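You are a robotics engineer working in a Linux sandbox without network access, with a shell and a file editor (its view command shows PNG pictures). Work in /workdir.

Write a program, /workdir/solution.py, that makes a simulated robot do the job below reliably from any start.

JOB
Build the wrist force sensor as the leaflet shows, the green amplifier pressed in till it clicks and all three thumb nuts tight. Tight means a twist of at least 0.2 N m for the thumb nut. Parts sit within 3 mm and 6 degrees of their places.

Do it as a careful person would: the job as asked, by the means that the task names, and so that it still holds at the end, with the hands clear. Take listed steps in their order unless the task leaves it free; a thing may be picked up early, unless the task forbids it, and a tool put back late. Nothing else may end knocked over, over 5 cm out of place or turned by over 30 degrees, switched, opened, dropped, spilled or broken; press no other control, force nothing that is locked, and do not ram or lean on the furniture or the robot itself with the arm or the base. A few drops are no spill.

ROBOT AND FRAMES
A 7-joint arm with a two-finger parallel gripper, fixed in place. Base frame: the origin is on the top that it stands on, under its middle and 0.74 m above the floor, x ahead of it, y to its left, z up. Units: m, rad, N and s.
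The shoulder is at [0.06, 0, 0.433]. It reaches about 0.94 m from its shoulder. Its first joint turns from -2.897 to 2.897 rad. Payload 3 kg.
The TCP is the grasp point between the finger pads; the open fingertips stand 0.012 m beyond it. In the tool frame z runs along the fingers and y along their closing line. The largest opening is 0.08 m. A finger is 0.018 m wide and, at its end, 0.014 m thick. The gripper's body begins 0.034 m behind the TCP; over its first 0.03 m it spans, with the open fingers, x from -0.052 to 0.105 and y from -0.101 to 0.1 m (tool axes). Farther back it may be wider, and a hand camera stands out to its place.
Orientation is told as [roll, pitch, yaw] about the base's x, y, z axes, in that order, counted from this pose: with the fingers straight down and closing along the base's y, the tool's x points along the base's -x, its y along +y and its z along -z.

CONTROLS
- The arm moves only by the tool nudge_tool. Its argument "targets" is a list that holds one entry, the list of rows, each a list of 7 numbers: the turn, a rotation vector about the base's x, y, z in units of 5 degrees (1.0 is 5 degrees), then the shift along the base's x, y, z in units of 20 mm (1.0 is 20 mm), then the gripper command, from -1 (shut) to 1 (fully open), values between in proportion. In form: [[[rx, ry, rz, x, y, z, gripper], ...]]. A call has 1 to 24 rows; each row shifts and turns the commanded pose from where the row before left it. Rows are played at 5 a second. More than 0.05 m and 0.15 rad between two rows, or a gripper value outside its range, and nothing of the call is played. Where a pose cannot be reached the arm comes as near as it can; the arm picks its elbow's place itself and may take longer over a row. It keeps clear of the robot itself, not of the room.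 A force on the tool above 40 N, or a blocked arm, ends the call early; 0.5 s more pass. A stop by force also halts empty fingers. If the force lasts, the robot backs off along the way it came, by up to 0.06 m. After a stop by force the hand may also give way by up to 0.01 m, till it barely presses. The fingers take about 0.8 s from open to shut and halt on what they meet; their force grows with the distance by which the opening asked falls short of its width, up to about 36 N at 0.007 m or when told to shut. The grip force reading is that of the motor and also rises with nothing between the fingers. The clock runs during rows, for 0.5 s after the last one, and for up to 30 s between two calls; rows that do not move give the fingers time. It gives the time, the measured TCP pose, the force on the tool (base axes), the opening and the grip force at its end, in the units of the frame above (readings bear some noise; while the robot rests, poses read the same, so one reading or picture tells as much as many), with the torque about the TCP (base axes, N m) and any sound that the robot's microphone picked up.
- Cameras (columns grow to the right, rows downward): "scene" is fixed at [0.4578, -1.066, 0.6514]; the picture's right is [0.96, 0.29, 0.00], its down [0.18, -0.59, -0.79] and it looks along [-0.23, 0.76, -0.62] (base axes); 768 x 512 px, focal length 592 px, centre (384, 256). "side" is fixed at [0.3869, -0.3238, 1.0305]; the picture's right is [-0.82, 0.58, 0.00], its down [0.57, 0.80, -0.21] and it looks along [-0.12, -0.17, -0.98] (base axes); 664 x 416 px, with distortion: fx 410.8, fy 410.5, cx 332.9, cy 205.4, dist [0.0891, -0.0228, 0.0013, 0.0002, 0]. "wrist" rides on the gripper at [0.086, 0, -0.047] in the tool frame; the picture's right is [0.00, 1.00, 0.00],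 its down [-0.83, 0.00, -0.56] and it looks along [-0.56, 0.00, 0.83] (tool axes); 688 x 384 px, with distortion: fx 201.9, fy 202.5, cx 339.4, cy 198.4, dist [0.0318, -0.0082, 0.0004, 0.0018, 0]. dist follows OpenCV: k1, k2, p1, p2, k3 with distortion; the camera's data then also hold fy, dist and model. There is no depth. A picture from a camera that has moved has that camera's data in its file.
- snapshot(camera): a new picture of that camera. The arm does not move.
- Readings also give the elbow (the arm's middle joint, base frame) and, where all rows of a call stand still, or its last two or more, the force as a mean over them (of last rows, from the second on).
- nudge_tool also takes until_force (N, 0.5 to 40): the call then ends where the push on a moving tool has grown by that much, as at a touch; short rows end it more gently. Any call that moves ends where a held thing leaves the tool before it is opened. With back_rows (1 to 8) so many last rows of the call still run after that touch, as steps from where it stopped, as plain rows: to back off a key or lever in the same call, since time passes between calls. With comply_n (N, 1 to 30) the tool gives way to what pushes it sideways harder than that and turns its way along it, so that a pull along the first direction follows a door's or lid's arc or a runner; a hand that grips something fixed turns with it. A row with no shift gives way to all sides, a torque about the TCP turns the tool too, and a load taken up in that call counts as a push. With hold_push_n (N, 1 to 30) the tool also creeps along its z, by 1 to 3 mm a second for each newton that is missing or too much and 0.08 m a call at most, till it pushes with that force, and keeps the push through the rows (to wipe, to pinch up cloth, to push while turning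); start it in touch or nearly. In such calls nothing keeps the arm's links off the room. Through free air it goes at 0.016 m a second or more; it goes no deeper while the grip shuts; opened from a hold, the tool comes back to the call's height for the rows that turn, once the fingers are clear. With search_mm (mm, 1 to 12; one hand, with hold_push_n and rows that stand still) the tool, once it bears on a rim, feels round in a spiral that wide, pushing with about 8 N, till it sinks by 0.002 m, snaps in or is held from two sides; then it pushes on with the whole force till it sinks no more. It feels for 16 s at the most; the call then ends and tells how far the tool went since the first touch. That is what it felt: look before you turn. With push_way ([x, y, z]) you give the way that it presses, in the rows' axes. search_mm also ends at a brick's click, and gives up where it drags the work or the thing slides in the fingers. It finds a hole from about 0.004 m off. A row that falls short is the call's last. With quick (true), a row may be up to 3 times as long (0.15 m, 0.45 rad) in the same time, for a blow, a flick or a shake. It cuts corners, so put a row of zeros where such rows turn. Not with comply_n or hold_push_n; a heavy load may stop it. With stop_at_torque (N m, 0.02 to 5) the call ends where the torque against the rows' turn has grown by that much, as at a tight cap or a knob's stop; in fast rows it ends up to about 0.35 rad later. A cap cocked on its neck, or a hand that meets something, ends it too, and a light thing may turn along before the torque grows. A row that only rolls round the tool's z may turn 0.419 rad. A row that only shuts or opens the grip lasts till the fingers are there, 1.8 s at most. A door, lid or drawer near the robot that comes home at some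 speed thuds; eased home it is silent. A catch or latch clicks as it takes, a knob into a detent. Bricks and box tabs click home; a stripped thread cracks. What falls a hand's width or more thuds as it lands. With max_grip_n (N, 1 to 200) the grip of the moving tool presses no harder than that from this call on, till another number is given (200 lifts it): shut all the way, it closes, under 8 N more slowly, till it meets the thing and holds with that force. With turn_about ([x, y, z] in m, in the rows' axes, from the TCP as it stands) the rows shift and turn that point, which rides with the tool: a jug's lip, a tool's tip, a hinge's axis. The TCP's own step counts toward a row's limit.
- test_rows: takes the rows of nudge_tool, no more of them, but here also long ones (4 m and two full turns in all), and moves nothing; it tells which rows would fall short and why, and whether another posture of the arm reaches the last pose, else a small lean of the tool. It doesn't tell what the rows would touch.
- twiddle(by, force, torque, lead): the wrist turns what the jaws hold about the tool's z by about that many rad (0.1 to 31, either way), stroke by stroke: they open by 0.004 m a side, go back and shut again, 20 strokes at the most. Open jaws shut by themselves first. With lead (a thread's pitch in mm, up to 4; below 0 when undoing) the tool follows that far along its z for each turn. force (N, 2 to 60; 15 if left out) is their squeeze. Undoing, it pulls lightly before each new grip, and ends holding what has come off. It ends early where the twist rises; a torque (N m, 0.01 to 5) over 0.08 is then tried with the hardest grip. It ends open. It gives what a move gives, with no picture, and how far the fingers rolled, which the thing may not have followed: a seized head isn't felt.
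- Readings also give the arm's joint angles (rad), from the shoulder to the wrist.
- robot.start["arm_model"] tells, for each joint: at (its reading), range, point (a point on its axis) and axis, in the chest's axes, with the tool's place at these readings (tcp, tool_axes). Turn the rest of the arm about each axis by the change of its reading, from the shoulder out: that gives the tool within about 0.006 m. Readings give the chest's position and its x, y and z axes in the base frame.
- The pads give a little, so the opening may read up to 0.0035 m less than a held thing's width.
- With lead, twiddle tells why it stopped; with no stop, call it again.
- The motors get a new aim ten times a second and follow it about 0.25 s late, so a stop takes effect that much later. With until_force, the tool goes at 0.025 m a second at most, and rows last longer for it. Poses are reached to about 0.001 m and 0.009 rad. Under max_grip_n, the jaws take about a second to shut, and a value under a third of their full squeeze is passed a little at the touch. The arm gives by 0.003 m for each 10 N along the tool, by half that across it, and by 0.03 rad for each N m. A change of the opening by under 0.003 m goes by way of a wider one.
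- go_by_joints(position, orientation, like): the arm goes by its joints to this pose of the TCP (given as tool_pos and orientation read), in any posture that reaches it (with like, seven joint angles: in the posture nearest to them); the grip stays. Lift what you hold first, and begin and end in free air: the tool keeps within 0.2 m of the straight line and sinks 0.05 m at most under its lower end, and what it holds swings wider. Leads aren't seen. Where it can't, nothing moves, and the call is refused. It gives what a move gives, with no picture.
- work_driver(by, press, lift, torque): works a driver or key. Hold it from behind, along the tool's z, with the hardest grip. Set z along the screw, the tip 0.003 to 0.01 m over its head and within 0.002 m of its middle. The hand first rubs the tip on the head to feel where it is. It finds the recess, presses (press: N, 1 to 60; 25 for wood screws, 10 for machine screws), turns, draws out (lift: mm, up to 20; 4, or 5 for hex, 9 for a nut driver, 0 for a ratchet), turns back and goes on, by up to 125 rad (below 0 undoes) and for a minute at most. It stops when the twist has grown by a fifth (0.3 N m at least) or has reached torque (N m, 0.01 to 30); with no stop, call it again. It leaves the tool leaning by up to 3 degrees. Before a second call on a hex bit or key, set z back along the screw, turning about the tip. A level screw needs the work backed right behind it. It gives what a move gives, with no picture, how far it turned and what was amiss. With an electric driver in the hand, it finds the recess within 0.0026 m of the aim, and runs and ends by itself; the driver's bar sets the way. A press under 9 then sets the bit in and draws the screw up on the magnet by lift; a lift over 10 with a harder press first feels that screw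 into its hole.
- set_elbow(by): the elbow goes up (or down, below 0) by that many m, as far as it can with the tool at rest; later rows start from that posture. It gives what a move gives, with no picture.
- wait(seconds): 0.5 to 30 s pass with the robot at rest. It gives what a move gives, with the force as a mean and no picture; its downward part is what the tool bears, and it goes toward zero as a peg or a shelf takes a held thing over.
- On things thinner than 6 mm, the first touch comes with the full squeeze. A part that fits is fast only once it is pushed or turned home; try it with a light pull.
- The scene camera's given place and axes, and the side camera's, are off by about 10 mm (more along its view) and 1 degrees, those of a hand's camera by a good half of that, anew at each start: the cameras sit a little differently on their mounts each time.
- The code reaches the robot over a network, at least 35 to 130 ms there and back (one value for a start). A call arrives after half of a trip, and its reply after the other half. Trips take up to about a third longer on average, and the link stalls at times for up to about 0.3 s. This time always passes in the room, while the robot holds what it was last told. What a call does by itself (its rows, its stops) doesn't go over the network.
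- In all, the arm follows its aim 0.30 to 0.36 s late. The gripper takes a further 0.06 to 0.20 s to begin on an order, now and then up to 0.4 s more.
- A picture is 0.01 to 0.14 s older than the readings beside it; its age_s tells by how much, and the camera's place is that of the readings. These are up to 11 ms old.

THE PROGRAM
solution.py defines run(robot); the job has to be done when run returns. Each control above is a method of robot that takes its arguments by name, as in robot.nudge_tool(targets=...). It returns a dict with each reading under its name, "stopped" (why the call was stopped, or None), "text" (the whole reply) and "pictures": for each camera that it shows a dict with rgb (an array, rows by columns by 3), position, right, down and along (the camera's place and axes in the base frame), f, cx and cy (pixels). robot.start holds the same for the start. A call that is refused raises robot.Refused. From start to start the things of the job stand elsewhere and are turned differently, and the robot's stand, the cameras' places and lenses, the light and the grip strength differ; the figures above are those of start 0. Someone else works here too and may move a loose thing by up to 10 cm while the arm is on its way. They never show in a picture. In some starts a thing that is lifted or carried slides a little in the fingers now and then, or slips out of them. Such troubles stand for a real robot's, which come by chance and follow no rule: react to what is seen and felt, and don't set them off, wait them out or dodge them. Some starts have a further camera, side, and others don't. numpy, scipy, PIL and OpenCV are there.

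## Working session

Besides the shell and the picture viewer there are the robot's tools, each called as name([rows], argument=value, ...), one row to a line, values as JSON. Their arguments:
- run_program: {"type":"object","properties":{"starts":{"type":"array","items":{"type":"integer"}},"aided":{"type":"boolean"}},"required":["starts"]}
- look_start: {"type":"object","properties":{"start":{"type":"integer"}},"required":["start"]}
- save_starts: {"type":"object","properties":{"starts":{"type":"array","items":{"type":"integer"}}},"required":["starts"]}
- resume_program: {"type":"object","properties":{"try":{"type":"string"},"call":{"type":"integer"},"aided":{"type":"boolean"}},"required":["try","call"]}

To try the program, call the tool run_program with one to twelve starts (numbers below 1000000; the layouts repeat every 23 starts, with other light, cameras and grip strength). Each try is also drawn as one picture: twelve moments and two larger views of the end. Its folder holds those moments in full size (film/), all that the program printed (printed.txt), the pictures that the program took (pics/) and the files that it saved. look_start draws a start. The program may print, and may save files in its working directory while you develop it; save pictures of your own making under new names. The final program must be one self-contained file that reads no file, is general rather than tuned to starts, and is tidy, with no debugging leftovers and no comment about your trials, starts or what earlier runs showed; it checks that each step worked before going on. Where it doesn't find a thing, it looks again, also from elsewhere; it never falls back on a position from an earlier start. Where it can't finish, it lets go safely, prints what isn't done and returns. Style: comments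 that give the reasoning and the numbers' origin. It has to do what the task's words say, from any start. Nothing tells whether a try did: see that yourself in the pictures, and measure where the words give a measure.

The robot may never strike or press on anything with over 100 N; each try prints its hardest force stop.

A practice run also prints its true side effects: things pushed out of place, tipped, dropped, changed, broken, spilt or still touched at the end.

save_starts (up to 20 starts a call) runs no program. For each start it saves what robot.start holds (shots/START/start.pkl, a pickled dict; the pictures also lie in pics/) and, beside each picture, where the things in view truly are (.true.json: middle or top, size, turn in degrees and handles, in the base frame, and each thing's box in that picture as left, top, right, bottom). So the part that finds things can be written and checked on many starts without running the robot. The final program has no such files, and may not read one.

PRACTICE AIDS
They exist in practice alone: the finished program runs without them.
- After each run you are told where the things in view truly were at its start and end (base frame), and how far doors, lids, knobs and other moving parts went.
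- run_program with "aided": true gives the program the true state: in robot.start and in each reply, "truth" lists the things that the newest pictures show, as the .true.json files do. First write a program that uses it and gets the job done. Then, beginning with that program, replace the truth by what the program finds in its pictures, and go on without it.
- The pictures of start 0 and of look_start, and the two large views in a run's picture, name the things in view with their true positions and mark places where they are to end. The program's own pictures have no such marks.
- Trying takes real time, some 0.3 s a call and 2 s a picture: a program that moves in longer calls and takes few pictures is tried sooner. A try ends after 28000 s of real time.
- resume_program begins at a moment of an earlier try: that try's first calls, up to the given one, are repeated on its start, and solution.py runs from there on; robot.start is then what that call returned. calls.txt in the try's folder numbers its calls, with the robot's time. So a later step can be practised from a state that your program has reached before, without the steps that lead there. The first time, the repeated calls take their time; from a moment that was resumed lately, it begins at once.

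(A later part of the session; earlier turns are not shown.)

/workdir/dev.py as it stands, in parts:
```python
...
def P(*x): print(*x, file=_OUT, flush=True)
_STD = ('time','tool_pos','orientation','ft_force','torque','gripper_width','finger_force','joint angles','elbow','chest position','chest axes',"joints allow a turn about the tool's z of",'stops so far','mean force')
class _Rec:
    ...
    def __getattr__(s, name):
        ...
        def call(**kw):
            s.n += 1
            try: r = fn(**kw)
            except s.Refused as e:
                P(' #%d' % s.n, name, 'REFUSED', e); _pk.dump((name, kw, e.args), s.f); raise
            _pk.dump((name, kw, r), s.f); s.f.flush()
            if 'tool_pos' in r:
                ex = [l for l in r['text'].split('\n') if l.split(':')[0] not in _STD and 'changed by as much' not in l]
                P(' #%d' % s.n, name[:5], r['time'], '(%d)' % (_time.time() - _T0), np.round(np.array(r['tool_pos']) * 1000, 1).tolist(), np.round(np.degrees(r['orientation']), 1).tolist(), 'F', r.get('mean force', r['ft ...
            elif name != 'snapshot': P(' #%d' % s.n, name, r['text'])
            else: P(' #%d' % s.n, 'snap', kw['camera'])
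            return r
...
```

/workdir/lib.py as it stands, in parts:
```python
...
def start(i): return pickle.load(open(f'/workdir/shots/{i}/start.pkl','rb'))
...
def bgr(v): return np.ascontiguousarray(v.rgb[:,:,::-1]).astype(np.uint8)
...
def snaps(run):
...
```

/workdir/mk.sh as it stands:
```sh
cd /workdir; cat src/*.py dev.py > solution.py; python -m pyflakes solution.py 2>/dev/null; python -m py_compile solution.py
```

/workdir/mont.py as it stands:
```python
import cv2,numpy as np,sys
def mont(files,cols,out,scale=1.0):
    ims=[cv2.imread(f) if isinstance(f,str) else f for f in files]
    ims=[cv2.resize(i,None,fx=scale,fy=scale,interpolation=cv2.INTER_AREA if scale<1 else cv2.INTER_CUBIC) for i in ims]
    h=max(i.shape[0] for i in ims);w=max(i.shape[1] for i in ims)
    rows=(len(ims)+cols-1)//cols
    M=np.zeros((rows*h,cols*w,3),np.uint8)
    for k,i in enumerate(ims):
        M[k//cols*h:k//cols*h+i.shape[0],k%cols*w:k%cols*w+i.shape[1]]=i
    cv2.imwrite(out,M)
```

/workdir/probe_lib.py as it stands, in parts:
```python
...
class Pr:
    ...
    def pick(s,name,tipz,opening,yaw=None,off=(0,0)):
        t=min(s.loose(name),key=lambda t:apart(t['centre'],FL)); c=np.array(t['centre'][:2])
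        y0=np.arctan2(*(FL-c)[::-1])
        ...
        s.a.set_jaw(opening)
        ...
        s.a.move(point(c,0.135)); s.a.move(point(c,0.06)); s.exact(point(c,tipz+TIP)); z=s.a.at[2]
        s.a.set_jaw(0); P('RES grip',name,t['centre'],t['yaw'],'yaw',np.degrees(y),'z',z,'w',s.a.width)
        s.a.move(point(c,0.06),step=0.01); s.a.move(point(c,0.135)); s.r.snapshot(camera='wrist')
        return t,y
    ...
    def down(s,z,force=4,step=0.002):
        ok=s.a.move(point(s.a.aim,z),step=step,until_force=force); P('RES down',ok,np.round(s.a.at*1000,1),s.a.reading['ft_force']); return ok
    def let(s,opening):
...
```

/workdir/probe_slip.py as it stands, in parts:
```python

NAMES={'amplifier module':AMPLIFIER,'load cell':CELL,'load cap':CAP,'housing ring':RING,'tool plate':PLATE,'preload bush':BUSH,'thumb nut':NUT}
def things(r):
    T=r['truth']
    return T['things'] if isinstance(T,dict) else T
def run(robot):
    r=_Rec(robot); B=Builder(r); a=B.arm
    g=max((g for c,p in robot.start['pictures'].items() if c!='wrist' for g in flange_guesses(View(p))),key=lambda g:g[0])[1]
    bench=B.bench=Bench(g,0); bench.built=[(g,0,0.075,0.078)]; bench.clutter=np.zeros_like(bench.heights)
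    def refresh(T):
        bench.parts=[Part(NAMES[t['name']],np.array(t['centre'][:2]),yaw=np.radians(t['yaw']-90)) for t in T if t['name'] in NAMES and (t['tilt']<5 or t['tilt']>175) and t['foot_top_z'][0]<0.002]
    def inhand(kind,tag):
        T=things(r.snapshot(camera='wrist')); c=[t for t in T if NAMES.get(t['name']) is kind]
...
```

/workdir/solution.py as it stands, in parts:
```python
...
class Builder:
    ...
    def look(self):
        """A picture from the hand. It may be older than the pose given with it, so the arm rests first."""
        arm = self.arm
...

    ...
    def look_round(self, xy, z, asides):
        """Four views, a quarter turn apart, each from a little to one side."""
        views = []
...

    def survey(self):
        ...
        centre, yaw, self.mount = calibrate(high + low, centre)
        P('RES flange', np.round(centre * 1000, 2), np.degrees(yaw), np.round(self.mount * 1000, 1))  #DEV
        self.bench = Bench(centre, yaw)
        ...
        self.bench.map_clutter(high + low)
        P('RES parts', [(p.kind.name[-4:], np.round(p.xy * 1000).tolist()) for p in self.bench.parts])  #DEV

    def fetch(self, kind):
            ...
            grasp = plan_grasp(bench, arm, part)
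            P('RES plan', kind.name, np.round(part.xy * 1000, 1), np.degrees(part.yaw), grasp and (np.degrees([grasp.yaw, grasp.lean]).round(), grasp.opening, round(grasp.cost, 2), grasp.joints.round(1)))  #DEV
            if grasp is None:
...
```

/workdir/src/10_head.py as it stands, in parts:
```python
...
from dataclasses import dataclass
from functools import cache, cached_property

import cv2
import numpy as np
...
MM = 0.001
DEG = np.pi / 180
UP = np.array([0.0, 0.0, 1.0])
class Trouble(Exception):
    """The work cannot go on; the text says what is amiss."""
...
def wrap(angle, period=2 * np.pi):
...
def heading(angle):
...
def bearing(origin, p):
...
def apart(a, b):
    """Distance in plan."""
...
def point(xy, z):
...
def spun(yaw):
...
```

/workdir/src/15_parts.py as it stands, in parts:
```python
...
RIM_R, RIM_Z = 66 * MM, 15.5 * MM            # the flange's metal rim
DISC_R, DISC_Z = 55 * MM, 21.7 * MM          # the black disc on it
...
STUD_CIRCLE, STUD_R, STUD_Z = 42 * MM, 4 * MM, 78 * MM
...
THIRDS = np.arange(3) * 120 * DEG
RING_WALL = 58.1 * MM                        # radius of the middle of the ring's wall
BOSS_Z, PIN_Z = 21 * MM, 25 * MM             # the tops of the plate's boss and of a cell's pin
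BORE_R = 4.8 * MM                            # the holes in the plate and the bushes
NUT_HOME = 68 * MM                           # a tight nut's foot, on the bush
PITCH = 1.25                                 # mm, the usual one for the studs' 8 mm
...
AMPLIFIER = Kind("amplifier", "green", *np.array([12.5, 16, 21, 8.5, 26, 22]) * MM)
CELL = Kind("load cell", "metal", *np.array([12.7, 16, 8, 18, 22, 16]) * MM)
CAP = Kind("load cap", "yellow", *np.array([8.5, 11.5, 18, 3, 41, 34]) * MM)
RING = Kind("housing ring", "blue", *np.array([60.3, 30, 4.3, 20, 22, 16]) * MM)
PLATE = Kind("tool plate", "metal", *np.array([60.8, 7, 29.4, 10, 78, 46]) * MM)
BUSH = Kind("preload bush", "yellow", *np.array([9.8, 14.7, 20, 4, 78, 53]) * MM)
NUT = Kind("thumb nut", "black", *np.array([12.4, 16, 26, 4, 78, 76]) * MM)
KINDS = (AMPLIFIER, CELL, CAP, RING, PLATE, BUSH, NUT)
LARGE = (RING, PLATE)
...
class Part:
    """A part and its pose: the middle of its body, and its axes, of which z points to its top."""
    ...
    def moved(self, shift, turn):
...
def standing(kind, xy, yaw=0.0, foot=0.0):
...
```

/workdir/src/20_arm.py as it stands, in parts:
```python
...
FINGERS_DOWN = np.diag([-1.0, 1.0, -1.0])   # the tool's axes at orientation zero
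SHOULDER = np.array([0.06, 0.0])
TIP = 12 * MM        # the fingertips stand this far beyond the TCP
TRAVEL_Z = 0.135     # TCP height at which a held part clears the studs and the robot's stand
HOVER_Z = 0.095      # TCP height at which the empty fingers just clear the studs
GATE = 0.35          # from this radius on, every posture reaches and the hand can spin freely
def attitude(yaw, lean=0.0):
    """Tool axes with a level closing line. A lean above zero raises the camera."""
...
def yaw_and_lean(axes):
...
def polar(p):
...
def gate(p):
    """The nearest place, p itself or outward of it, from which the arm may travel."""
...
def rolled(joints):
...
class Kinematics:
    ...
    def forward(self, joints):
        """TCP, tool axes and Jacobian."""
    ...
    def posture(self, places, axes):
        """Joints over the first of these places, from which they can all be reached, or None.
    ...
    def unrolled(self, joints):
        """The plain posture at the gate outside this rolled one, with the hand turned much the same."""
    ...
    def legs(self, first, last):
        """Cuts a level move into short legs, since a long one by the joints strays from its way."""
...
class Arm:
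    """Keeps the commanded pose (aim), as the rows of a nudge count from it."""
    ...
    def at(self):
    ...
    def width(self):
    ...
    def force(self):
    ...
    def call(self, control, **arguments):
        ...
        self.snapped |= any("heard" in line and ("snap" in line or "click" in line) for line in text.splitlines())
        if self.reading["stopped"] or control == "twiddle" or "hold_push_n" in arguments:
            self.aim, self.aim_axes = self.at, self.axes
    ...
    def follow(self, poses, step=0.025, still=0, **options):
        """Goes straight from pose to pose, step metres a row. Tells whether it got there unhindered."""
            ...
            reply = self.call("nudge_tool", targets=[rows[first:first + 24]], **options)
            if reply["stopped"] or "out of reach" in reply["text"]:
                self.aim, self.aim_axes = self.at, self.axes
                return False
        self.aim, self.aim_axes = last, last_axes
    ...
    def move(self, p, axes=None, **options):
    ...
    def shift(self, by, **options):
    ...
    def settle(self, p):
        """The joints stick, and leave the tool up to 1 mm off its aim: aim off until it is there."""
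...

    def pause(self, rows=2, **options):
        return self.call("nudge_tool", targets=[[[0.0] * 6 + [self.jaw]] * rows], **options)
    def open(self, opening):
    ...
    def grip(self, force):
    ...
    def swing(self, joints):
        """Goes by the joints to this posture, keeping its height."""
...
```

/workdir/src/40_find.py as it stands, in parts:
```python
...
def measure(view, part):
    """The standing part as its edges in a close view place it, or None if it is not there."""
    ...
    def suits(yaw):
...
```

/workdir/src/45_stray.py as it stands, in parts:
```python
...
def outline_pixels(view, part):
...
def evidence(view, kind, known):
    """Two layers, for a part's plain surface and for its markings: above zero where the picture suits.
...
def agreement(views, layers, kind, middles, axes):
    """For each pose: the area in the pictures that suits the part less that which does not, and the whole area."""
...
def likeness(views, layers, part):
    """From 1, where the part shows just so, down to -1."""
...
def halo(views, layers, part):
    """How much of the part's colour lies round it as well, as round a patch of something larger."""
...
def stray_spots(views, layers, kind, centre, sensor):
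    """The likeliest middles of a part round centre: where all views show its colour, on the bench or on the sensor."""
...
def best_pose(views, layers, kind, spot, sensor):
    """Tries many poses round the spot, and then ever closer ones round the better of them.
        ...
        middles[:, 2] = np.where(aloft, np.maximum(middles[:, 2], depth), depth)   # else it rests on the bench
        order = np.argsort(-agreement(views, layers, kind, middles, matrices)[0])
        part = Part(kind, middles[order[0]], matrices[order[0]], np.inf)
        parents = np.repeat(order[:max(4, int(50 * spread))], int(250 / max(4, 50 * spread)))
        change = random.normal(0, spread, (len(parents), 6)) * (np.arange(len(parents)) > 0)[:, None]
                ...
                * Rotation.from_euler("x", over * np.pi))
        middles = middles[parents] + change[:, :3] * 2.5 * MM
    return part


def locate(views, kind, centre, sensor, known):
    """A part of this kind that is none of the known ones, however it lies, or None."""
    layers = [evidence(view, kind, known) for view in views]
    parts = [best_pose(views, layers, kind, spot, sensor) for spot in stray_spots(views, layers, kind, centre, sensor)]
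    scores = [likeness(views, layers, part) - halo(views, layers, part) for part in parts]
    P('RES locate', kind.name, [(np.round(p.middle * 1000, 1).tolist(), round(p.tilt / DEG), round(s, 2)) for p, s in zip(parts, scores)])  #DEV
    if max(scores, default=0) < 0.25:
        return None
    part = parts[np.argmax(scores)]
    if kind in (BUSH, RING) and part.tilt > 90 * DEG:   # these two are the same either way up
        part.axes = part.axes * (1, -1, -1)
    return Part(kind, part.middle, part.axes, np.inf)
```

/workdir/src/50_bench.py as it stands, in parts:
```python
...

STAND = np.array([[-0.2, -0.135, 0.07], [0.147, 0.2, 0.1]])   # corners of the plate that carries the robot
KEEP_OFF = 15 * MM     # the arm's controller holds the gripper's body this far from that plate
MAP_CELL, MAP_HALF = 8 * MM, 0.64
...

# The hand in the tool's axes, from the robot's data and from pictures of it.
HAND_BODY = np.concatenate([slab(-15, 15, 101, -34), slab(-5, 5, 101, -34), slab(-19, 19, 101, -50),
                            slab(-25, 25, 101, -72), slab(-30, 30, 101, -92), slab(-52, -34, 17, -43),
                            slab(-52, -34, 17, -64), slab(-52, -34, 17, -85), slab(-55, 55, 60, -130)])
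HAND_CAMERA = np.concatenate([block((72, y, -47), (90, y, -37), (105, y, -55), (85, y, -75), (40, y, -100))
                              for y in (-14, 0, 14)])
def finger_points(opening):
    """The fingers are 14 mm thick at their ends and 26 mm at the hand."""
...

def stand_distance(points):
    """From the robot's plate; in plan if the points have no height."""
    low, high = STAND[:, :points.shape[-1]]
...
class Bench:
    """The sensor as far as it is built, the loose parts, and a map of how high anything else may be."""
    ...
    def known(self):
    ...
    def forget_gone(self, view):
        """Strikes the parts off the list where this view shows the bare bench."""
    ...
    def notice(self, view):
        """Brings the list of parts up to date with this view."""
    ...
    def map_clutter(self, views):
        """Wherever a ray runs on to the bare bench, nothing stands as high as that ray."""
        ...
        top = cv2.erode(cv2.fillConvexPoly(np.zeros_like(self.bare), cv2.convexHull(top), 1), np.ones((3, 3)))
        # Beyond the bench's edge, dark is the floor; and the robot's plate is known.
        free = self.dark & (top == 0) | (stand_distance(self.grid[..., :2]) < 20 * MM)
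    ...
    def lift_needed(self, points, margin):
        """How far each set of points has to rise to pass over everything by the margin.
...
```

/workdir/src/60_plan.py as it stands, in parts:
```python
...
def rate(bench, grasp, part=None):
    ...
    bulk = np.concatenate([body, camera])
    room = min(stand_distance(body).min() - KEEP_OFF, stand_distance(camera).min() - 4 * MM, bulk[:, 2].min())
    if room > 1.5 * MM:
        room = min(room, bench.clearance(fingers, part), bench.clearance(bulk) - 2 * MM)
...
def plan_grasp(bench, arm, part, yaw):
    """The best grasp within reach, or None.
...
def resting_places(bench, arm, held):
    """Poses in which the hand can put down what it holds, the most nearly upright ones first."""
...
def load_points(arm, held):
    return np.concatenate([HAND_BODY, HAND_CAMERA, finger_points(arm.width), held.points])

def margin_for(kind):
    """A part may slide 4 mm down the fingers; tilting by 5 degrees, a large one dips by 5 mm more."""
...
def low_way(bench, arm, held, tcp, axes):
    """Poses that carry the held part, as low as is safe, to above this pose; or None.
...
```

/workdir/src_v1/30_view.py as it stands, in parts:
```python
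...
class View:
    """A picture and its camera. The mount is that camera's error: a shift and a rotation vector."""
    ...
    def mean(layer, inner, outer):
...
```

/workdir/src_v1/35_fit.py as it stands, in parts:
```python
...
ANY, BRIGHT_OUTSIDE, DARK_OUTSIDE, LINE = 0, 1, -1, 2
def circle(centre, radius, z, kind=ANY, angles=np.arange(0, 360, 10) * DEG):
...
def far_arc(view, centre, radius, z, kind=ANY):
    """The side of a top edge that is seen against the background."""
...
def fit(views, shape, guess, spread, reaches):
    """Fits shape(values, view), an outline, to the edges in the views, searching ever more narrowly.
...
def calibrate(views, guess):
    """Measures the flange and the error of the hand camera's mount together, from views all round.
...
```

```bash
cd /workdir && python - <<'E'
def sub(f,a,b,n=1):
    s=open(f).read(); assert s.count(a)>=1,(f,a); open(f,'w').write(s.replace(a,b) if n==0 else s.replace(a,b,n))
sub('src/50_bench.py','STAND = np.array([[-0.2, -0.135, 0.07], [0.147, 0.2, 0.1]])   # corners of the plate that carries the robot',
 'STAND = np.array([[-0.2, -0.135, 0.0], [0.147, 0.2, 0.1]])   # corners of the stand that carries the robot')
sub('src/50_bench.py',"this far from that plate","this far from it")
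sub('src/50_bench.py',"From the robot's plate;","From the robot's stand;")
sub('src/50_bench.py',"and the robot's plate is known","and the robot's stand is known")
sub('src/60_plan.py','''    room = min(stand_distance(body).min() - KEEP_OFF, stand_distance(camera).min() - 4 * MM, bulk[:, 2].min())
''','''    room = min(stand_distance(body).min() - KEEP_OFF, stand_distance(np.r_[camera, fingers]).min() - 4 * MM,
               bulk[:, 2].min())
''')
sub('src/45_stray.py','''    layers = [evidence(view, kind, known) for view in views]
    parts = [best_pose(views, layers, kind, spot, sensor) for spot in stray_spots(views, layers, kind, centre, sensor)]
    scores = [likeness(views, layers, part) - halo(views, layers, part) for part in parts]
''','''    layers = [evidence(view, kind, known) for view in views]
    parts = []
    for spot in stray_spots(views, layers, kind, centre, sensor):
        rivals = [best_pose(views, layers, rival, spot, sensor) for rival in ((CAP, BUSH) if kind in (CAP, BUSH) else (kind,))]
        parts += [part for _, part in [max(rivals, key=lambda rival: rival[0])] if part.kind is kind]
    scores = [likeness(views, layers, part) - halo(views, layers, part) for part in parts]
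''')
sub('src/45_stray.py','''        order = np.argsort(-agreement(views, layers, kind, middles, matrices)[0])
        part = Part(kind, middles[order[0]], matrices[order[0]], np.inf)
''','''        suits = agreement(views, layers, kind, middles, matrices)[0]
        order = np.argsort(-suits)
        best = suits.max(), Part(kind, middles[order[0]], matrices[order[0]])
''')
sub('src/45_stray.py','''* 2.5 * MM
    return part
''','''* 2.5 * MM
    return best
''')
sub('src/45_stray.py','''    if kind in (BUSH, RING) and part.tilt > 90 * DEG:   # these two are the same either way up
        part.axes = part.axes * (1, -1, -1)
    return Part(kind, part.middle, part.axes, np.inf)
''','''    over = kind is BUSH and part.tilt > 90 * DEG   # a bush is the same either way up
    return Part(kind, part.middle, part.axes * (1, -1, -1) if over else part.axes, np.inf)
''')
sub('src/20_arm.py','''    def pause(self, rows=2, **options):''','''    def roll(self, angle, step, **options):
        """Turns the hand about its own z, step radians a row. Tells whether it got there unhindered."""
        count = int(np.ceil(abs(angle) / step))
        turn = self.aim_axes[:, 2] * angle
        self.aim_axes = Rotation.from_rotvec(turn).as_matrix() @ self.aim_axes
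        row = [*(turn / count / (5 * DEG)).tolist(), 0.0, 0.0, 0.0, self.jaw]
        return not self.call("nudge_tool", targets=[[row] * count], **options)["stopped"]

    def pause(self, rows=2, **options):''')
sub('src/20_arm.py','''        if self.reading["stopped"] or control == "twiddle" or "hold_push_n" in arguments:''','''        if self.reading["stopped"] or "out of reach" in text or "hold_push_n" in arguments:''')
sub('src/20_arm.py','''            if reply["stopped"] or "out of reach" in reply["text"]:
                self.aim, self.aim_axes = self.at, self.axes
                return False''','''            if reply["stopped"] or "out of reach" in reply["text"]:
                return False''')
s=open('src/40_find.py').read()
s+='''

def plate_in_hand(view, held, tcp, axes):
    """The held plate, given in the tool's frame, with the turn about its own axis that this view shows."""
    def outline(values, view):
        turned = Part(PLATE, held.middle, held.axes @ spun(values[3]))
        plate = turned.moved(np.r_[values[0], 0, values[1]], Rotation.from_euler("y", values[2]).as_matrix())
        plate, top = plate.moved(tcp, axes), PLATE.height / 2
        front = bearing((0, 0), plate.axes.T @ (view.place - plate.middle))
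        edges = [circle((0, 0), PLATE.radius, top, ANY, front + side * np.linspace(25, 100, 14) * DEG) for side in (1, -1)]
        edges += [circle(STUD_CIRCLE * heading(turn), BORE_R, top, BRIGHT_OUTSIDE)[::2] for turn in shown]
        edges = np.concatenate(edges + [circle((0, 0), 3.7 * MM, BOSS_Z - top, BRIGHT_OUTSIDE)[::3]])
        return np.c_[plate.middle + edges[:, :3] @ plate.axes.T, edges[:, 3] + plate.yaw, edges[:, 4]]

    shown = [turn for turn in THIRDS if held.axes[0, :2] @ heading(turn) > -0.2]   # the holes on the camera's side
    values, share = fit([view], outline, np.zeros(4), [2 * MM, 2 * MM, 3 * DEG, 6 * DEG], (12, 6, 3, 2))
    P('RES in hand', np.round(values[:2] * 1000, 1), np.round(values[2:] / DEG, 1), round(share, 2))  #DEV
    return Part(PLATE, held.middle, held.axes @ spun(values[3])) if share > 0.5 else held
'''
open('src/40_find.py','w').write(s)
E
cat > src/70_build.py <<'E'


# ---------------------------------------------------------------- the work

SURVEY_Z = 0.31                # TCP heights for a wide view, over the leaflet,
CLOSE_Z = HOVER_Z + 10 * MM    # and for a close one, over the studs
TOUCH = 5                      # N; a guarded move ends at this push, well above the 0.5 N of noise
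LIGHT, FIRM = 15, 200          # N of grip: enough for the small parts, and all there is
TIGHT = 0.2                    # N m, as the task asks
STROKE = 4.0                   # rad; the last joint has 5.7
ATTEMPTS = 8


def hand_yaws(seat, held):
    """The hand's yaws that suit a part's seat and leave the fingers room between the studs."""
    if seat.kind is RING:   # the inner finger goes down between a stud and a cell
        return seat.yaw + np.add.outer(THIRDS, (-28 * DEG, 28 * DEG)).ravel() + np.copysign(90 * DEG, held.middle[1])
    if seat.kind is PLATE:
        return seat.yaw + THIRDS - held.moved(np.zeros(3), FINGERS_DOWN).yaw
    return seat.yaw + np.array([0, np.pi])


def sits(part, seat):
    """Whether a located part is in its seat. One that is caught on the way in is 4 mm too high at least."""
    return part.tilt < 20 * DEG and apart(part.xy, seat.xy) < 3 * MM and part.middle[2] < seat.middle[2] + 2.5 * MM


class Builder:
    def __init__(self, robot):
        self.robot = robot
        self.arm = Arm(robot)
        self.mount = np.zeros(6)
        self.bench = None
        self.held = None   # the part in the fingers, in the tool's frame

    # ------------------------------------------------------------ getting about and looking

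    def travel(self, p, axes, joints):
        """Goes high enough that a held part, which hangs 33 mm under the TCP, passes over all on the way."""
        ceiling = self.bench.ceiling(self.arm.aim, p) if self.bench else 0
        return joints is not None and self.arm.travel(p, axes, joints, max(TRAVEL_Z, ceiling + 0.045))

    def look(self):
        """A picture from the hand. It may be older than the pose given with it, so the arm rests first."""
        arm = self.arm
        arm.call("wait", seconds=0.5)
        picture = self.robot.snapshot(camera="wrist")["pictures"]["wrist"]
        return View(picture, self.mount, arm.at + arm.axes @ (11 * MM, 0, TIP + 2 * MM))

    def look_round(self, xy, z):
        """Four views, a quarter turn apart, each from a little to one side."""
        views = []
        turns = np.array([-90, 0, 90, 180]) * DEG
        asides = [0.08] * 4 if z == SURVEY_Z else [0.04, -0.04] * 2
        for turn, aside in zip(turns if self.arm.joints[6] > -0.8 else turns[::-1], asides):
            yaw = polar(xy)[1] + turn
            place, axes = gate(point(xy + aside * heading(yaw + 90 * DEG), z)), attitude(yaw)
            if self.bench:
                place[2] += max(0, self.bench.lift_needed(hand_points(0.08) @ axes.T + place, 10 * MM))
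            if self.travel(place, axes, self.arm.kinematics.posture([place], axes)):
                views.append(self.look())
        return views

    def flange_places(self):
        """Where the flange may be: by the fixed cameras, and then by the hand's from over each part of the bench."""
        fixed = [View(picture) for name, picture in self.robot.start["pictures"].items() if name != "wrist"]
        yield from (xy for _, xy in sorted(sum(map(flange_guesses, fixed), []), key=lambda guess: -guess[0])[:2])
        for angle in (-50 * DEG, 0, 50 * DEG):
            guesses = sum(map(flange_guesses, self.look_round(SHOULDER + 0.45 * heading(angle), SURVEY_Z)), [])
            yield from (xy for _, xy in sorted(guesses, key=lambda guess: -guess[0])[:1])

    def survey(self):
        """Measures the flange and the hand's camera, lists the parts, and maps what else stands about."""
        self.arm.rise(SURVEY_Z)
        for guess in self.flange_places():
            try:
                views = self.look_round(guess, SURVEY_Z)
                centre = calibrate(views, guess)[0]
                views += self.look_round(centre, CLOSE_Z)
                centre, yaw, self.mount = calibrate(views, centre)
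            except Trouble:
                continue
            self.bench = Bench(centre, yaw)
            for view in views:
                self.bench.notice(view)
            self.bench.map_clutter(views)
            P('RES flange', np.round(centre * 1000, 2), np.degrees(yaw), np.round(self.mount * 1000, 1))  #DEV
            P('RES parts', len(self.bench.parts), [(p.kind.name[-4:], np.round(p.xy * 1000).tolist()) for p in self.bench.parts])  #DEV
            return
        raise Trouble("the flange is not to be found")

    def find_sensor_again(self):
        """The flange stands loose, so it is measured anew after a part would not go in."""
        bench = self.bench
        if not bench.fitted:
            return self.survey()
        before, top = np.r_[bench.centre, bench.yaw], KINDS.index(bench.fitted[-1][0])

        def shape(values, view):
            bench.centre, bench.yaw = values[:2], values[2]
            seats = [bench.seat(kind, number) for kind, number in bench.fitted if kind in KINDS[max(1, top - 2):]]
            rims = [(seat.xy, seat.kind.radius, seat.foot + seat.kind.height) for seat in seats]
            if top < KINDS.index(RING):
                rims += [(bench.centre, DISC_R, DISC_Z), (bench.centre, RIM_R, RIM_Z)]
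            return np.concatenate([far_arc(view, *rim) for rim in rims])

        views = self.look_round(bench.centre, CLOSE_Z)
        values, share = fit(views, shape, before, [3 * MM, 3 * MM, 2 * DEG], (8, 5, 3, 2)) if views else (before, 0)
        P('RES recentre', np.round((values - before) * (1000, 1000, 1 / DEG), 2), round(share, 2))  #DEV
        values = values if share > 0.4 else before
        bench.centre, bench.yaw = values[:2], values[2]

    def seek(self, kind, near=None):
        """Lists one more part of this kind, however it lies. Looks close by first, and then all over the bench."""
        bench = self.bench
        angles = polar(bench.centre)[1] + np.array([0, 40, -40, 80, -80]) * DEG
        places = [] if near is None else [(near, CLOSE_Z), (near, SURVEY_Z)]
        places += [(SHOULDER + reach * heading(angle), SURVEY_Z) for reach in (GATE, 0.6) for angle in angles]
        for xy, z in places:
            for _ in range(3):
                views = self.look_round(xy, z)
                for view in views:
                    bench.forget_gone(view)
                part = locate(views, kind, xy, bench.centre, bench.known()) if views else None
                if part is None:
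                    break
                if z == CLOSE_Z and apart(part.xy, xy) < 0.05:
                    bench.parts.append(part)
                    truth_of(self, part)  #DEV
                    return
                xy, z = part.xy, CLOSE_Z
        raise Trouble(f"a {kind.name} is not to be found")

    def shows(self, seat):
        """Whether the hand's camera sees a part in this seat."""
        view = self.look()
        P('RES shows', seat.kind.name, round(likeness([view], [evidence(view, seat.kind, [])], seat), 2))  #DEV
        return likeness([view], [evidence(view, seat.kind, [])], seat) > 0.0

    # ------------------------------------------------------------ taking, carrying and putting down

    def choose(self, kind, yaw):
        """The next part of this kind and its grasp. One that has fallen comes first, as it may be in the way."""
        bench = self.bench
        if not any(part.kind is kind for part in bench.parts):
            self.seek(kind)
        for part in sorted(bench.parts, key=lambda part: (part.stands, apart(part.xy, bench.centre))):
            grasp = plan_grasp(bench, self.arm, part, yaw) if part.kind is kind else None
            if grasp:
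                return part, grasp
        raise Trouble(f"the hand cannot get at a {kind.name}")

    def approach(self, part, grasp):
        """Comes over the part and measures it. Gives the part and its grasp, or None if it is not there."""
        arm, bench, kind = self.arm, self.bench, part.kind
        for _ in range(3):
            P('RES plan', kind.name, np.round(part.middle * 1000, 1), round(part.tilt / DEG), np.degrees([grasp.yaw, grasp.lean]).round(), round(grasp.opening, 4), round(grasp.cost, 2), grasp.joints.round(1))  #DEV
            arm.open(grasp.opening)
            if not self.travel(grasp.hover, grasp.axes, grasp.joints):
                return None
            if not part.stands:   # it has just been located, from all sides
                return part, grasp
            view = self.look()
            bench.notice(view)
            listed = [other for other in bench.parts if other.kind is kind and apart(other.xy, part.xy) < 0.02]
            if not listed:
                return None
            bench.parts.remove(listed[0])
            part = measure(view, listed[0])
            if part is None:
                return self.seek(kind, listed[0].xy)
            bench.parts.append(part)
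            last, grasp = grasp, plan_grasp(bench, arm, part, grasp.yaw)
            if grasp is None:
                return None
            if np.linalg.norm(grasp.hover - last.hover) < 15 * MM and abs(wrap(grasp.yaw - last.yaw)) < 50 * DEG:
                break
        return (part, grasp) if apart(grasp.hover, arm.aim) < 20 * MM else None

    def take(self, part, grasp):
        """Goes down round the part and grips it. Tells whether the fingers have met something of its width."""
        arm, kind = self.arm, part.kind
        self.bench.parts.remove(part)
        arm.open(grasp.opening)
        if arm.move(grasp.hover, grasp.axes) and arm.move(grasp.tcp, step=0.005, until_force=TOUCH):
            arm.grip(FIRM if kind in LARGE else LIGHT)
            P('RES grip', kind.name, round(arm.width * 1000, 1), round(grasp.width * 1000, 1), arm.reading['finger_force'])  #DEV
            if abs(arm.width + 0.7 * MM - grasp.width) < 2.8 * MM:   # the pads give a little
                arm.holding = arm.width
                held = part.moved(-arm.axes.T @ arm.at, arm.axes.T)
                middle = held.middle * (1, 0, 1)   # the fingers have drawn it between them
                middle[1] = np.copysign(RING_WALL, held.middle[1]) if kind is RING else 0
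                self.held = Part(kind, middle, held.axes)
                truth_held(self)  #DEV
                return True
            arm.open(grasp.opening)
        arm.move(grasp.hover, grasp.axes)
        self.seek(kind, part.xy)
        return False

    def let_go(self):
        arm = self.arm
        self.held = None
        arm.open(arm.width + 7 * MM)
        arm.move(point(arm.aim, max(arm.aim[2] + 0.03, CLOSE_Z)), step=0.015)

    def lift(self):
        """Lifts the held part clear, and brings the arm into its plain posture."""
        arm, kinematics = self.arm, self.arm.kinematics
        postures = [arm.joints]
        if rolled(arm.joints) and (plain := kinematics.unrolled(arm.joints)) is not None:
            postures += kinematics.legs(arm.joints, plain)
        poses = [(arm.aim, arm.aim_axes)] + [kinematics.forward(joints)[:2] for ends in zip(postures, postures[1:])
                                             for joints in np.linspace(*ends, 6)]
        points = np.array([p + load_points(arm, self.held) @ axes.T for p, axes in poses])
        rise = self.bench.lift_needed(points, margin_for(self.held.kind) * (1 + rolled(arm.joints))).max()
        if not arm.shift(max(rise, 0) * UP, step=0.005, until_force=15) and arm.force[2] < -8:
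            raise Dropped   # it is held fast, and is not to be forced
        if rolled(arm.joints):
            arm.swing(kinematics.unrolled(arm.joints))

    def carry(self, goals):
        """Takes the held part to above the first of these poses that it can: by a low way, or else a high one."""
        arm = self.arm
        for tcp, axes in goals:
            way = low_way(self.bench, arm, self.held, tcp, axes)
            P('RES way', way and (len(way), [round(p[2] * 1000) for p, _ in way]))  #DEV
            if way:
                if arm.follow(way, step=0.026):
                    return tcp, axes
                break
        for tcp, axes in goals:
            above = point(tcp, TRAVEL_Z)
            P('RES high way')  #DEV
            if self.travel(above, axes, arm.kinematics.posture((above, tcp), axes)):
                return tcp, axes
        raise Trouble(f"the arm finds no way with the {self.held.kind.name}")

    def put_down(self):
        """Sets the held part down on a free spot, as nearly upright as the hand can lean. Gives the spot."""
        arm = self.arm
        self.lift()
        places = islice(resting_places(self.bench, arm, self.held), 6)
        tcp, axes = self.carry([(place.tcp, place.axes) for place in places])
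        P('RES put down', np.round(tcp * 1000), np.degrees(yaw_and_lean(axes)).round())  #DEV
        arm.move(tcp - 4 * MM * UP, step=0.004, until_force=TOUCH)
        xy = (arm.at + arm.axes @ self.held.middle)[:2]
        self.let_go()
        return xy

    # ------------------------------------------------------------ fitting

    def insert(self, seat):
        """Carries the held part to its seat and sets it in. Tells whether it has gone home."""
        arm, kind = self.arm, seat.kind

        def goals():
            yaws = sorted(hand_yaws(seat, self.held), key=lambda yaw: abs(wrap(yaw - yaw_and_lean(arm.aim_axes)[0])))
            return [(seat.middle - attitude(yaw) @ self.held.middle, attitude(yaw)) for yaw in yaws]

        self.lift()
        tcp, axes = self.carry(goals())
        if kind is PLATE:   # held by its round boss, it may have turned in the fingers
            self.held = plate_in_hand(self.look(), self.held, arm.at, arm.axes)
            tcp, axes = goals()[0]
            arm.move(point(tcp, arm.aim[2]), axes)
        entry = tcp + (kind.entry - kind.seat + 3 * MM) * UP
        if arm.move(entry, step=0.005, until_force=TOUCH):
            arm.settle(entry)
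            truth_held(self, seat)  #DEV
            arm.move(point(arm.aim, tcp[2] - 3 * MM), step=0.002, until_force=TOUCH)
        P('RES down', kind.name, np.round((arm.at - tcp) * 1000, 2), arm.force, arm.snapped)  #DEV
        if kind is NUT:   # it only rests on the stud's tip; turning will tell more
            return arm.at[2] < tcp[2] + 5 * MM
        if not arm.snapped if kind is AMPLIFIER else arm.at[2] > tcp[2] + 1.8 * MM:
            arm.grip(FIRM)
            arm.pause(hold_push_n=20 if kind is AMPLIFIER else 10, search_mm=4)
            P('RES search', kind.name, np.round((arm.at - tcp) * 1000, 2), arm.force, arm.snapped)  #DEV
        if kind is AMPLIFIER:
            return arm.snapped
        # A part may have slid down the fingers by over 3 mm; one that is caught on a rim is 6 mm short.
        return -3 * MM < arm.at[2] - tcp[2] < 4 * MM

    def tighten(self, seat):
        """Runs the held nut down its stud, stroke by stroke, and tightens it. Tells whether it is home and tight.

        The light grip slips before it could harm anything; only the last, slow turn is made with a firm one.
        """
        arm = self.arm
        top = arm.aim[2]
        home = point(arm.at, NUT_HOME + NUT.height / 2 + self.held.middle[2])
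        turned = 0.0
        for _ in range(24):
            stroke = min(STROKE, arm.kinematics.high[6] - 0.6 - arm.joints[6])
            if stroke > 0.5 and not arm.roll(stroke, 0.4, stop_at_torque=0.08):
                arm.grip(FIRM)
                arm.roll(0.8, 0.04, stop_at_torque=TIGHT + 0.07)
                twist = np.mean([arm.pause(1)["torque"][2] for _ in range(3)])
                P('RES twist', round(twist, 3), round(turned, 1), np.round((arm.at - home) * 1000, 1))  #DEV
                if twist > TIGHT + 0.02:
                    return True
            turned += max(stroke, 0)
            arm.open(NUT.width + 5 * MM)
            arm.roll(arm.kinematics.low[6] + 0.9 - arm.joints[6], 0.4)
            arm.move(point(home, max(home[2], top - turned / (2 * np.pi) * PITCH * MM)), attitude(yaw_and_lean(arm.aim_axes)[0]))
            arm.grip(LIGHT)
            if arm.width < NUT.width - 4 * MM:
                raise Dropped
        return False

    def attempt(self, kind, number):
        """One go at a step. Tells whether the part is in the sensor; if not, it is on the list again."""
        bench, seat = self.bench, self.bench.seat(kind, number)
        part, grasp = self.choose(kind, seat.yaw)
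        seated = sits(part, seat) and (kind is not AMPLIFIER or self.arm.snapped)
        if seated and kind is not NUT:
            bench.parts.remove(part)
            return True
        found = self.approach(part, grasp)
        if not found or not self.take(*found):
            return False
        part, grasp = found
        fit_to_go = part.stands and grasp.lean == 0
        if not (seated or fit_to_go and self.insert(seat)) or kind is NUT and not self.tighten(seat):
            xy = self.put_down()
            if fit_to_go:
                self.find_sensor_again()
            self.seek(kind, xy)
            return False
        self.let_go()
        if self.shows(standing(kind, seat.xy, seat.yaw, NUT_HOME) if kind is NUT else seat):
            return True
        self.seek(kind, seat.xy)
        return False

    def install(self, kind, number):
        for _ in range(ATTEMPTS):
            try:
                if self.attempt(kind, number):
                    self.bench.fitted.append((kind, number))
                    P('RES fitted', kind.name, number, self.arm.reading['time'])  #DEV
                    return
            except Dropped:
                P('RES DROPPED', kind.name, np.round(self.arm.at * 1000), self.arm.reading['time'])  #DEV
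                self.let_go()
                self.seek(kind, self.arm.at[:2])
        raise Trouble(f"a {kind.name} would not go in")

    def leave(self):
        """Puts down whatever is still held, and takes the hand clear."""
        try:
            if self.held:
                self.put_down()
        except (Trouble, Dropped):
            self.arm.shift(-0.15 * UP, step=0.005, until_force=TOUCH) if self.arm.holding else None
            self.let_go()
        self.arm.rise(0.2)


STEPS = [(kind, number) for kind in KINDS for number in range(1 if kind in (AMPLIFIER, *LARGE) else 3)]


def run(robot):
    robot = _Rec(robot)  #DEV
    builder = Builder(robot)
    try:
        builder.survey()
        for step in STEPS:
            builder.install(*step)
    except Trouble as trouble:
        done = builder.bench.fitted if builder.bench else []
        print(f"Not done, as {trouble}:", ", ".join(f"{kind.name} {number + 1}" for kind, number in STEPS[len(done):]))
    builder.leave()
E
python - <<'E'
def sub(f,a,b,n=1):
    s=open(f).read(); assert s.count(a)>=1,(f,a); open(f,'w').write(s.replace(a,b) if n==0 else s.replace(a,b,n))
import os; os.chdir('/workdir')
sub('src/10_head.py','from functools import cache, cached_property\n','from functools import cache, cached_property\nfrom itertools import islice\n')
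sub('src/50_bench.py','''def stand_distance(''','''def hand_points(opening):
    return np.concatenate([HAND_BODY, HAND_CAMERA, finger_points(opening)])


def stand_distance(''')
sub('src/60_plan.py','np.concatenate([HAND_BODY, HAND_CAMERA, finger_points(arm.width), held.points])','np.concatenate([hand_points(arm.width), held.points])')
s=open('dev.py').read()
s+='''
NAMES={'amplifier module':AMPLIFIER,'load cell':CELL,'load cap':CAP,'housing ring':RING,'tool plate':PLATE,'preload bush':BUSH,'thumb nut':NUT}
def things(r):
    T=r.get('truth') or []
    return T['things'] if isinstance(T,dict) else T
def truth_of(B, part):
    c=[t for t in things(B.robot.last_snap) if NAMES.get(t['name']) is part.kind]
    if c:
        t=min(c,key=lambda t:np.linalg.norm(np.array(t['centre'])-part.middle)); P('RES truth',t['centre'],'tilt',t['tilt'],'yaw',t['yaw'],'found',np.round(part.middle,4),round(part.tilt/DEG))
def truth_held(B, seat=None): pass
'''
s=s.replace("_pk.dump((name, kw, r), s.f); s.f.flush()","_pk.dump((name, kw, r), s.f); s.f.flush()\n            if name == 'snapshot': s.last_snap = r")
open('dev.py','w').write(s)
E
sh mk.sh
```

```text
(no output)
```

```bash
cd /workdir && cat > t15.py <<'E'
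from lib import *
truth_of=truth_held=lambda *a:None
S=snaps('014_start31')
def pose(r): return np.array(r['tool_pos']),Rotation.from_euler("xyz", r["orientation"]).as_matrix() @ FINGERS_DOWN
m=np.array([5.66695578,-7.13067041,0.37045858,-11.92646281,-7.14590477,-4.44807733])/1000
def V(i):
    p,r,t=S[i]; at,ax=pose(r)
    return View(p,m,at+ax@(11*MM,0,TIP+2*MM))
views=[V(i) for i in range(8)]
b=Bench(np.array([0.23566,-0.39434]),0.155*DEG)
for v in views: b.notice(v)
b.map_clutter(views)
print(len(b.parts))
if len(sys.argv)>1:
  for p in list(b.parts):
    known=[q for q in b.parts if q is not p]
    for name,vs in (('high',views[:4]),('low',views[4:])):
        t=time.time(); print(name,p.kind.name,np.round(p.middle*1000,1),end=' ')
        q=locate(vs,p.kind,b.centre,b.centre,known); print('   t',round(time.time()-t,1))
# verification views
idx=[i for i,(p,r,t) in enumerate(S) if abs(r['tool_pos'][2]-0.135)<0.002 and apart(r['tool_pos'],b.centre)<0.07 and r['gripper_width']>0.012 and r['finger_force']<3]
print(idx)
ims=[]
for i,(kind,n) in zip(idx,STEPS):
    v=V(i); L=[evidence(v,kind,[])]
    s=b.seat(kind,n)
    if kind is NUT: s=standing(kind,s.xy,0,NUT_HOME)
    print(kind.name,n,[round(likeness([v],L,s.moved(dz*MM*UP,np.eye(3))),2) for dz in (-4,-2,0,2,4,7)],'others',[round(likeness([v],L,b.seat(kind,k)),2) for k in range(3) if k>n])
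    im=cv2.resize(bgr(v),None,fx=2,fy=2); cv2.polylines(im,[(outline_pixels(v,s)*2+0.5).astype(np.int32)],True,(0,0,255),1); ims.append(im[200:620,480:900])
mont(ims,5,'v/a.png')
E
python t15.py 1 2>&1 | cut -c1-230
```

```text
14
high tool plate [ 113.9 -561.8    3.5] RES locate tool plate [([118.5, -555.5, 9.2], 6, np.float32(0.75)), ([480.6, -417.2, 46.3], 50, np.float32(0.1)), ([239.3, -385.3, 31.8], 22, np.float32(-0.21))]
   t 6.4
low tool plate [ 113.9 -561.8    3.5] RES locate tool plate [([245.8, -401.1, 5.1], 2, np.float32(-0.44)), ([470.4, -289.3, 13.3], 10, np.float32(0.13)), ([116.0, -554.9, 10.5], 7, np.float32(0.25))]
   t 6.0
high amplifier [ 252.2 -560.8    8. ] RES locate amplifier [([251.7, -559.9, 11.9], 142, np.float32(0.65))]
   t 0.8
low amplifier [ 252.2 -560.8    8. ] RES locate amplifier [([250.9, -560.6, 8.7], 4, np.float32(0.3)), ([285.2, -433.8, 77.9], 70, np.float32(-0.4)), ([250.8, -560.4, 8.8], 5, np.float32(0.3))]
   t 1.7
high housing ring [ 347.2 -572.3   15. ] RES locate housing ring [([346.0, -572.1, 16.7], 2, np.float32(0.65)), ([435.4, -623.1, 49.7], 41, np.float32(-0.4)), ([297.5, -474.6, 15.7], 1, np.float32(-0.74))]
   t 2.5
low housing ring [ 347.2 -572.3   15. ] RES locate housing ring [([346.2, -570.7, 15.4], 0, np.float32(0.34)), ([295.7, -522.8, 39.6], 27, np.float32(-0.27)), ([272.4, -633.5, 45.2], 34, np.float32(-0.04))]
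   t 2.4
high load cell [ 335.7 -167.6    8. ] RES locate load cell []
   t 0.2
low load cell [ 335.7 -167.6    8. ] RES locate load cell [([437.7, -254.1, 13.9], 73, np.float32(0.13)), ([461.2, -275.6, 13.8], 104, np.float32(0.1)), ([447.3, -274.9, 13.3], 100, np.float32(0.12))]
   t 2.4
high load cap [295.9 -95.5   5.8] RES locate load cap []
   t 0.2
low load cap [295.9 -95.5   5.8] RES locate load cap []
   t 0.2
high thumb nut [ 390.1 -306.6    8. ] RES locate thumb nut [([389.4, -306.5, 8.4], 178, np.float32(0.46)), ([202.5, -416.2, 24.3], 149, np.float32(0.49)), ([275.8, -396.1, 12.1], 153, np.float32(0.43))]
   t 1.7
low thumb nut [ 390.1 -306.6    8. ] RES locate thumb nut [([265.7, -386.1, 23.9], 18, np.float32(0.38)), ([214.4, -430.2, 20.2], 169, np.float32(0.32)), ([226.1, -362.2, 26.4], 170, np.float32(0.28))]
   t 1.6
high thumb nut [ 354.7 -398.2    8. ] RES locate thumb nut [([354.7, -397.5, 9.1], 174, np.float32(0.69)), ([202.5, -416.2, 24.3], 149, np.float32(0.49)), ([275.8, -396.1, 12.1], 153, np.float32(0.43))]
   t 1.6
low thumb nut [ 354.7 -398.2    8. ] RES locate thumb nut [([354.4, -397.8, 10.1], 168, np.float32(0.7)), ([265.7, -386.1, 23.9], 18, np.float32(0.38)), ([214.4, -430.2, 20.2], 169, np.float32(0.32))]
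   t 1.7
high load cell [ 386.4 -243.9    8. ] RES locate load cell []
   t 0.2
low load cell [ 386.4 -243.9    8. ] RES locate load cell [([386.2, -244.0, 9.4], 7, np.float32(0.29)), ([437.7, -254.1, 13.9], 73, np.float32(0.13)), ([461.2, -275.6, 13.8], 104, np.float32(0.1))]
   t 2.6
high preload bush [ 419.3 -377.5    7.4] RES locate preload bush []
   t 1.1
low preload bush [ 419.3 -377.5    7.4] RES locate preload bush [([417.9, -377.0, 8.1], 175, np.float32(0.3)), ([417.8, -377.0, 8.1], 174, np.float32(0.3))]
   t 2.1
high load cap [ 343.9 -335.6    5.8] RES locate load cap [([342.2, -335.3, 8.7], 30, np.float32(0.89))]
   t 1.1
low load cap [ 343.9 -335.6    5.8] RES locate load cap [([343.6, -335.6, 6.4], 5, np.float32(0.44)), ([294.1, -409.6, 66.5], 105, np.float32(-0.31)), ([293.9, -410.2, 67.2], 106, np.float32(-0.31))]
   t 3.2
high preload bush [ 141.4 -330.6    7.4] RES locate preload bush [([142.1, -330.8, 10.5], 81, np.float32(0.89)), ([141.9, -330.7, 10.5], 99, np.float32(0.9))]
   t 2.9
low preload bush [ 141.4 -330.6    7.4] RES locate preload bush [([141.9, -330.6, 8.2], 6, np.float32(0.74)), ([141.8, -330.6, 8.3], 7, np.float32(0.74))]
   t 2.9
high load cell [ 189.9 -226.5    8. ] RES locate load cell []
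   t 0.2
low load cell [ 189.9 -226.5    8. ] RES locate load cell [([189.2, -226.0, 8.8], 4, np.float32(0.31)), ([437.7, -254.1, 13.9], 73, np.float32(0.13)), ([461.2, -275.6, 13.8], 104, np.float32(0.1))]
   t 2.4
high preload bush [ 121.6 -247.3    7.4] RES locate preload bush [([123.1, -248.8, 11.2], 47, np.float32(0.58)), ([123.1, -248.7, 11.3], 47, np.float32(0.58)), ([122.9, -248.5, 11.2], 47, np.float32(0.58))]
   t 2.7
low preload bush [ 121.6 -247.3    7.4] RES locate preload bush [([123.1, -248.4, 8.5], 8, np.float32(0.37)), ([123.1, -248.3, 8.4], 172, np.float32(0.36))]
   t 2.1
high load cap [ 346.1 -457.     5.8] RES locate load cap [([344.8, -456.1, 8.1], 22, np.float32(0.87)), ([291.5, -430.8, 9.0], 100, np.float32(-0.95))]
   t 2.2
low load cap [ 346.1 -457.     5.8] RES locate load cap [([345.7, -456.3, 6.5], 6, np.float32(0.72)), ([303.1, -397.5, 59.2], 70, np.float32(-0.43))]
   t 1.9
[14, 21, 28, 35, 42, 49, 56, 70, 77, 84, 91, 98, 105, 112]
amplifier 0 [0.2, 0.29, 0.35, 0.34, 0.26, 0.12] others [0.25, 0.23]
load cell 0 [0.55, 0.63, 0.65, 0.61, 0.57, 0.55] others [-0.23, 0.15]
load cell 1 [0.46, 0.57, 0.6, 0.58, 0.54, 0.45] others [0.39]
load cell 2 [0.51, 0.62, 0.61, 0.56, 0.5, 0.51] others []
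load cap 0 [0.68, 0.78, 0.87, 0.89, 0.73, 0.55] others [-1.0, -1.0]
load cap 1 [0.71, 0.8, 0.9, 0.94, 0.96, 0.91] others [-1.0]
load cap 2 [0.86, 0.92, 0.92, 0.77, 0.64, 0.43] others []
housing ring 0 [-0.96, -0.97, -0.97, -0.97, -0.96, -0.97] others [-0.97, -0.97]
tool plate 0 [0.93, 0.93, 0.93, 0.93, 0.93, 0.93] others [0.93, 0.93]
preload bush 0 [0.05, 0.22, 0.35, 0.45, 0.42, 0.35] others [0.41, -0.84]
preload bush 1 [0.19, 0.34, 0.45, 0.58, 0.54, 0.42] others [0.5]
preload bush 2 [0.42, 0.59, 0.6, 0.48, 0.32, 0.09] others []
thumb nut 0 [-0.15, -0.07, 0.0, 0.19, 0.18, 0.17] others [0.32, 0.0]
thumb nut 1 [0.5, 0.63, 0.59, 0.64, 0.56, 0.44] others [0.32]
```

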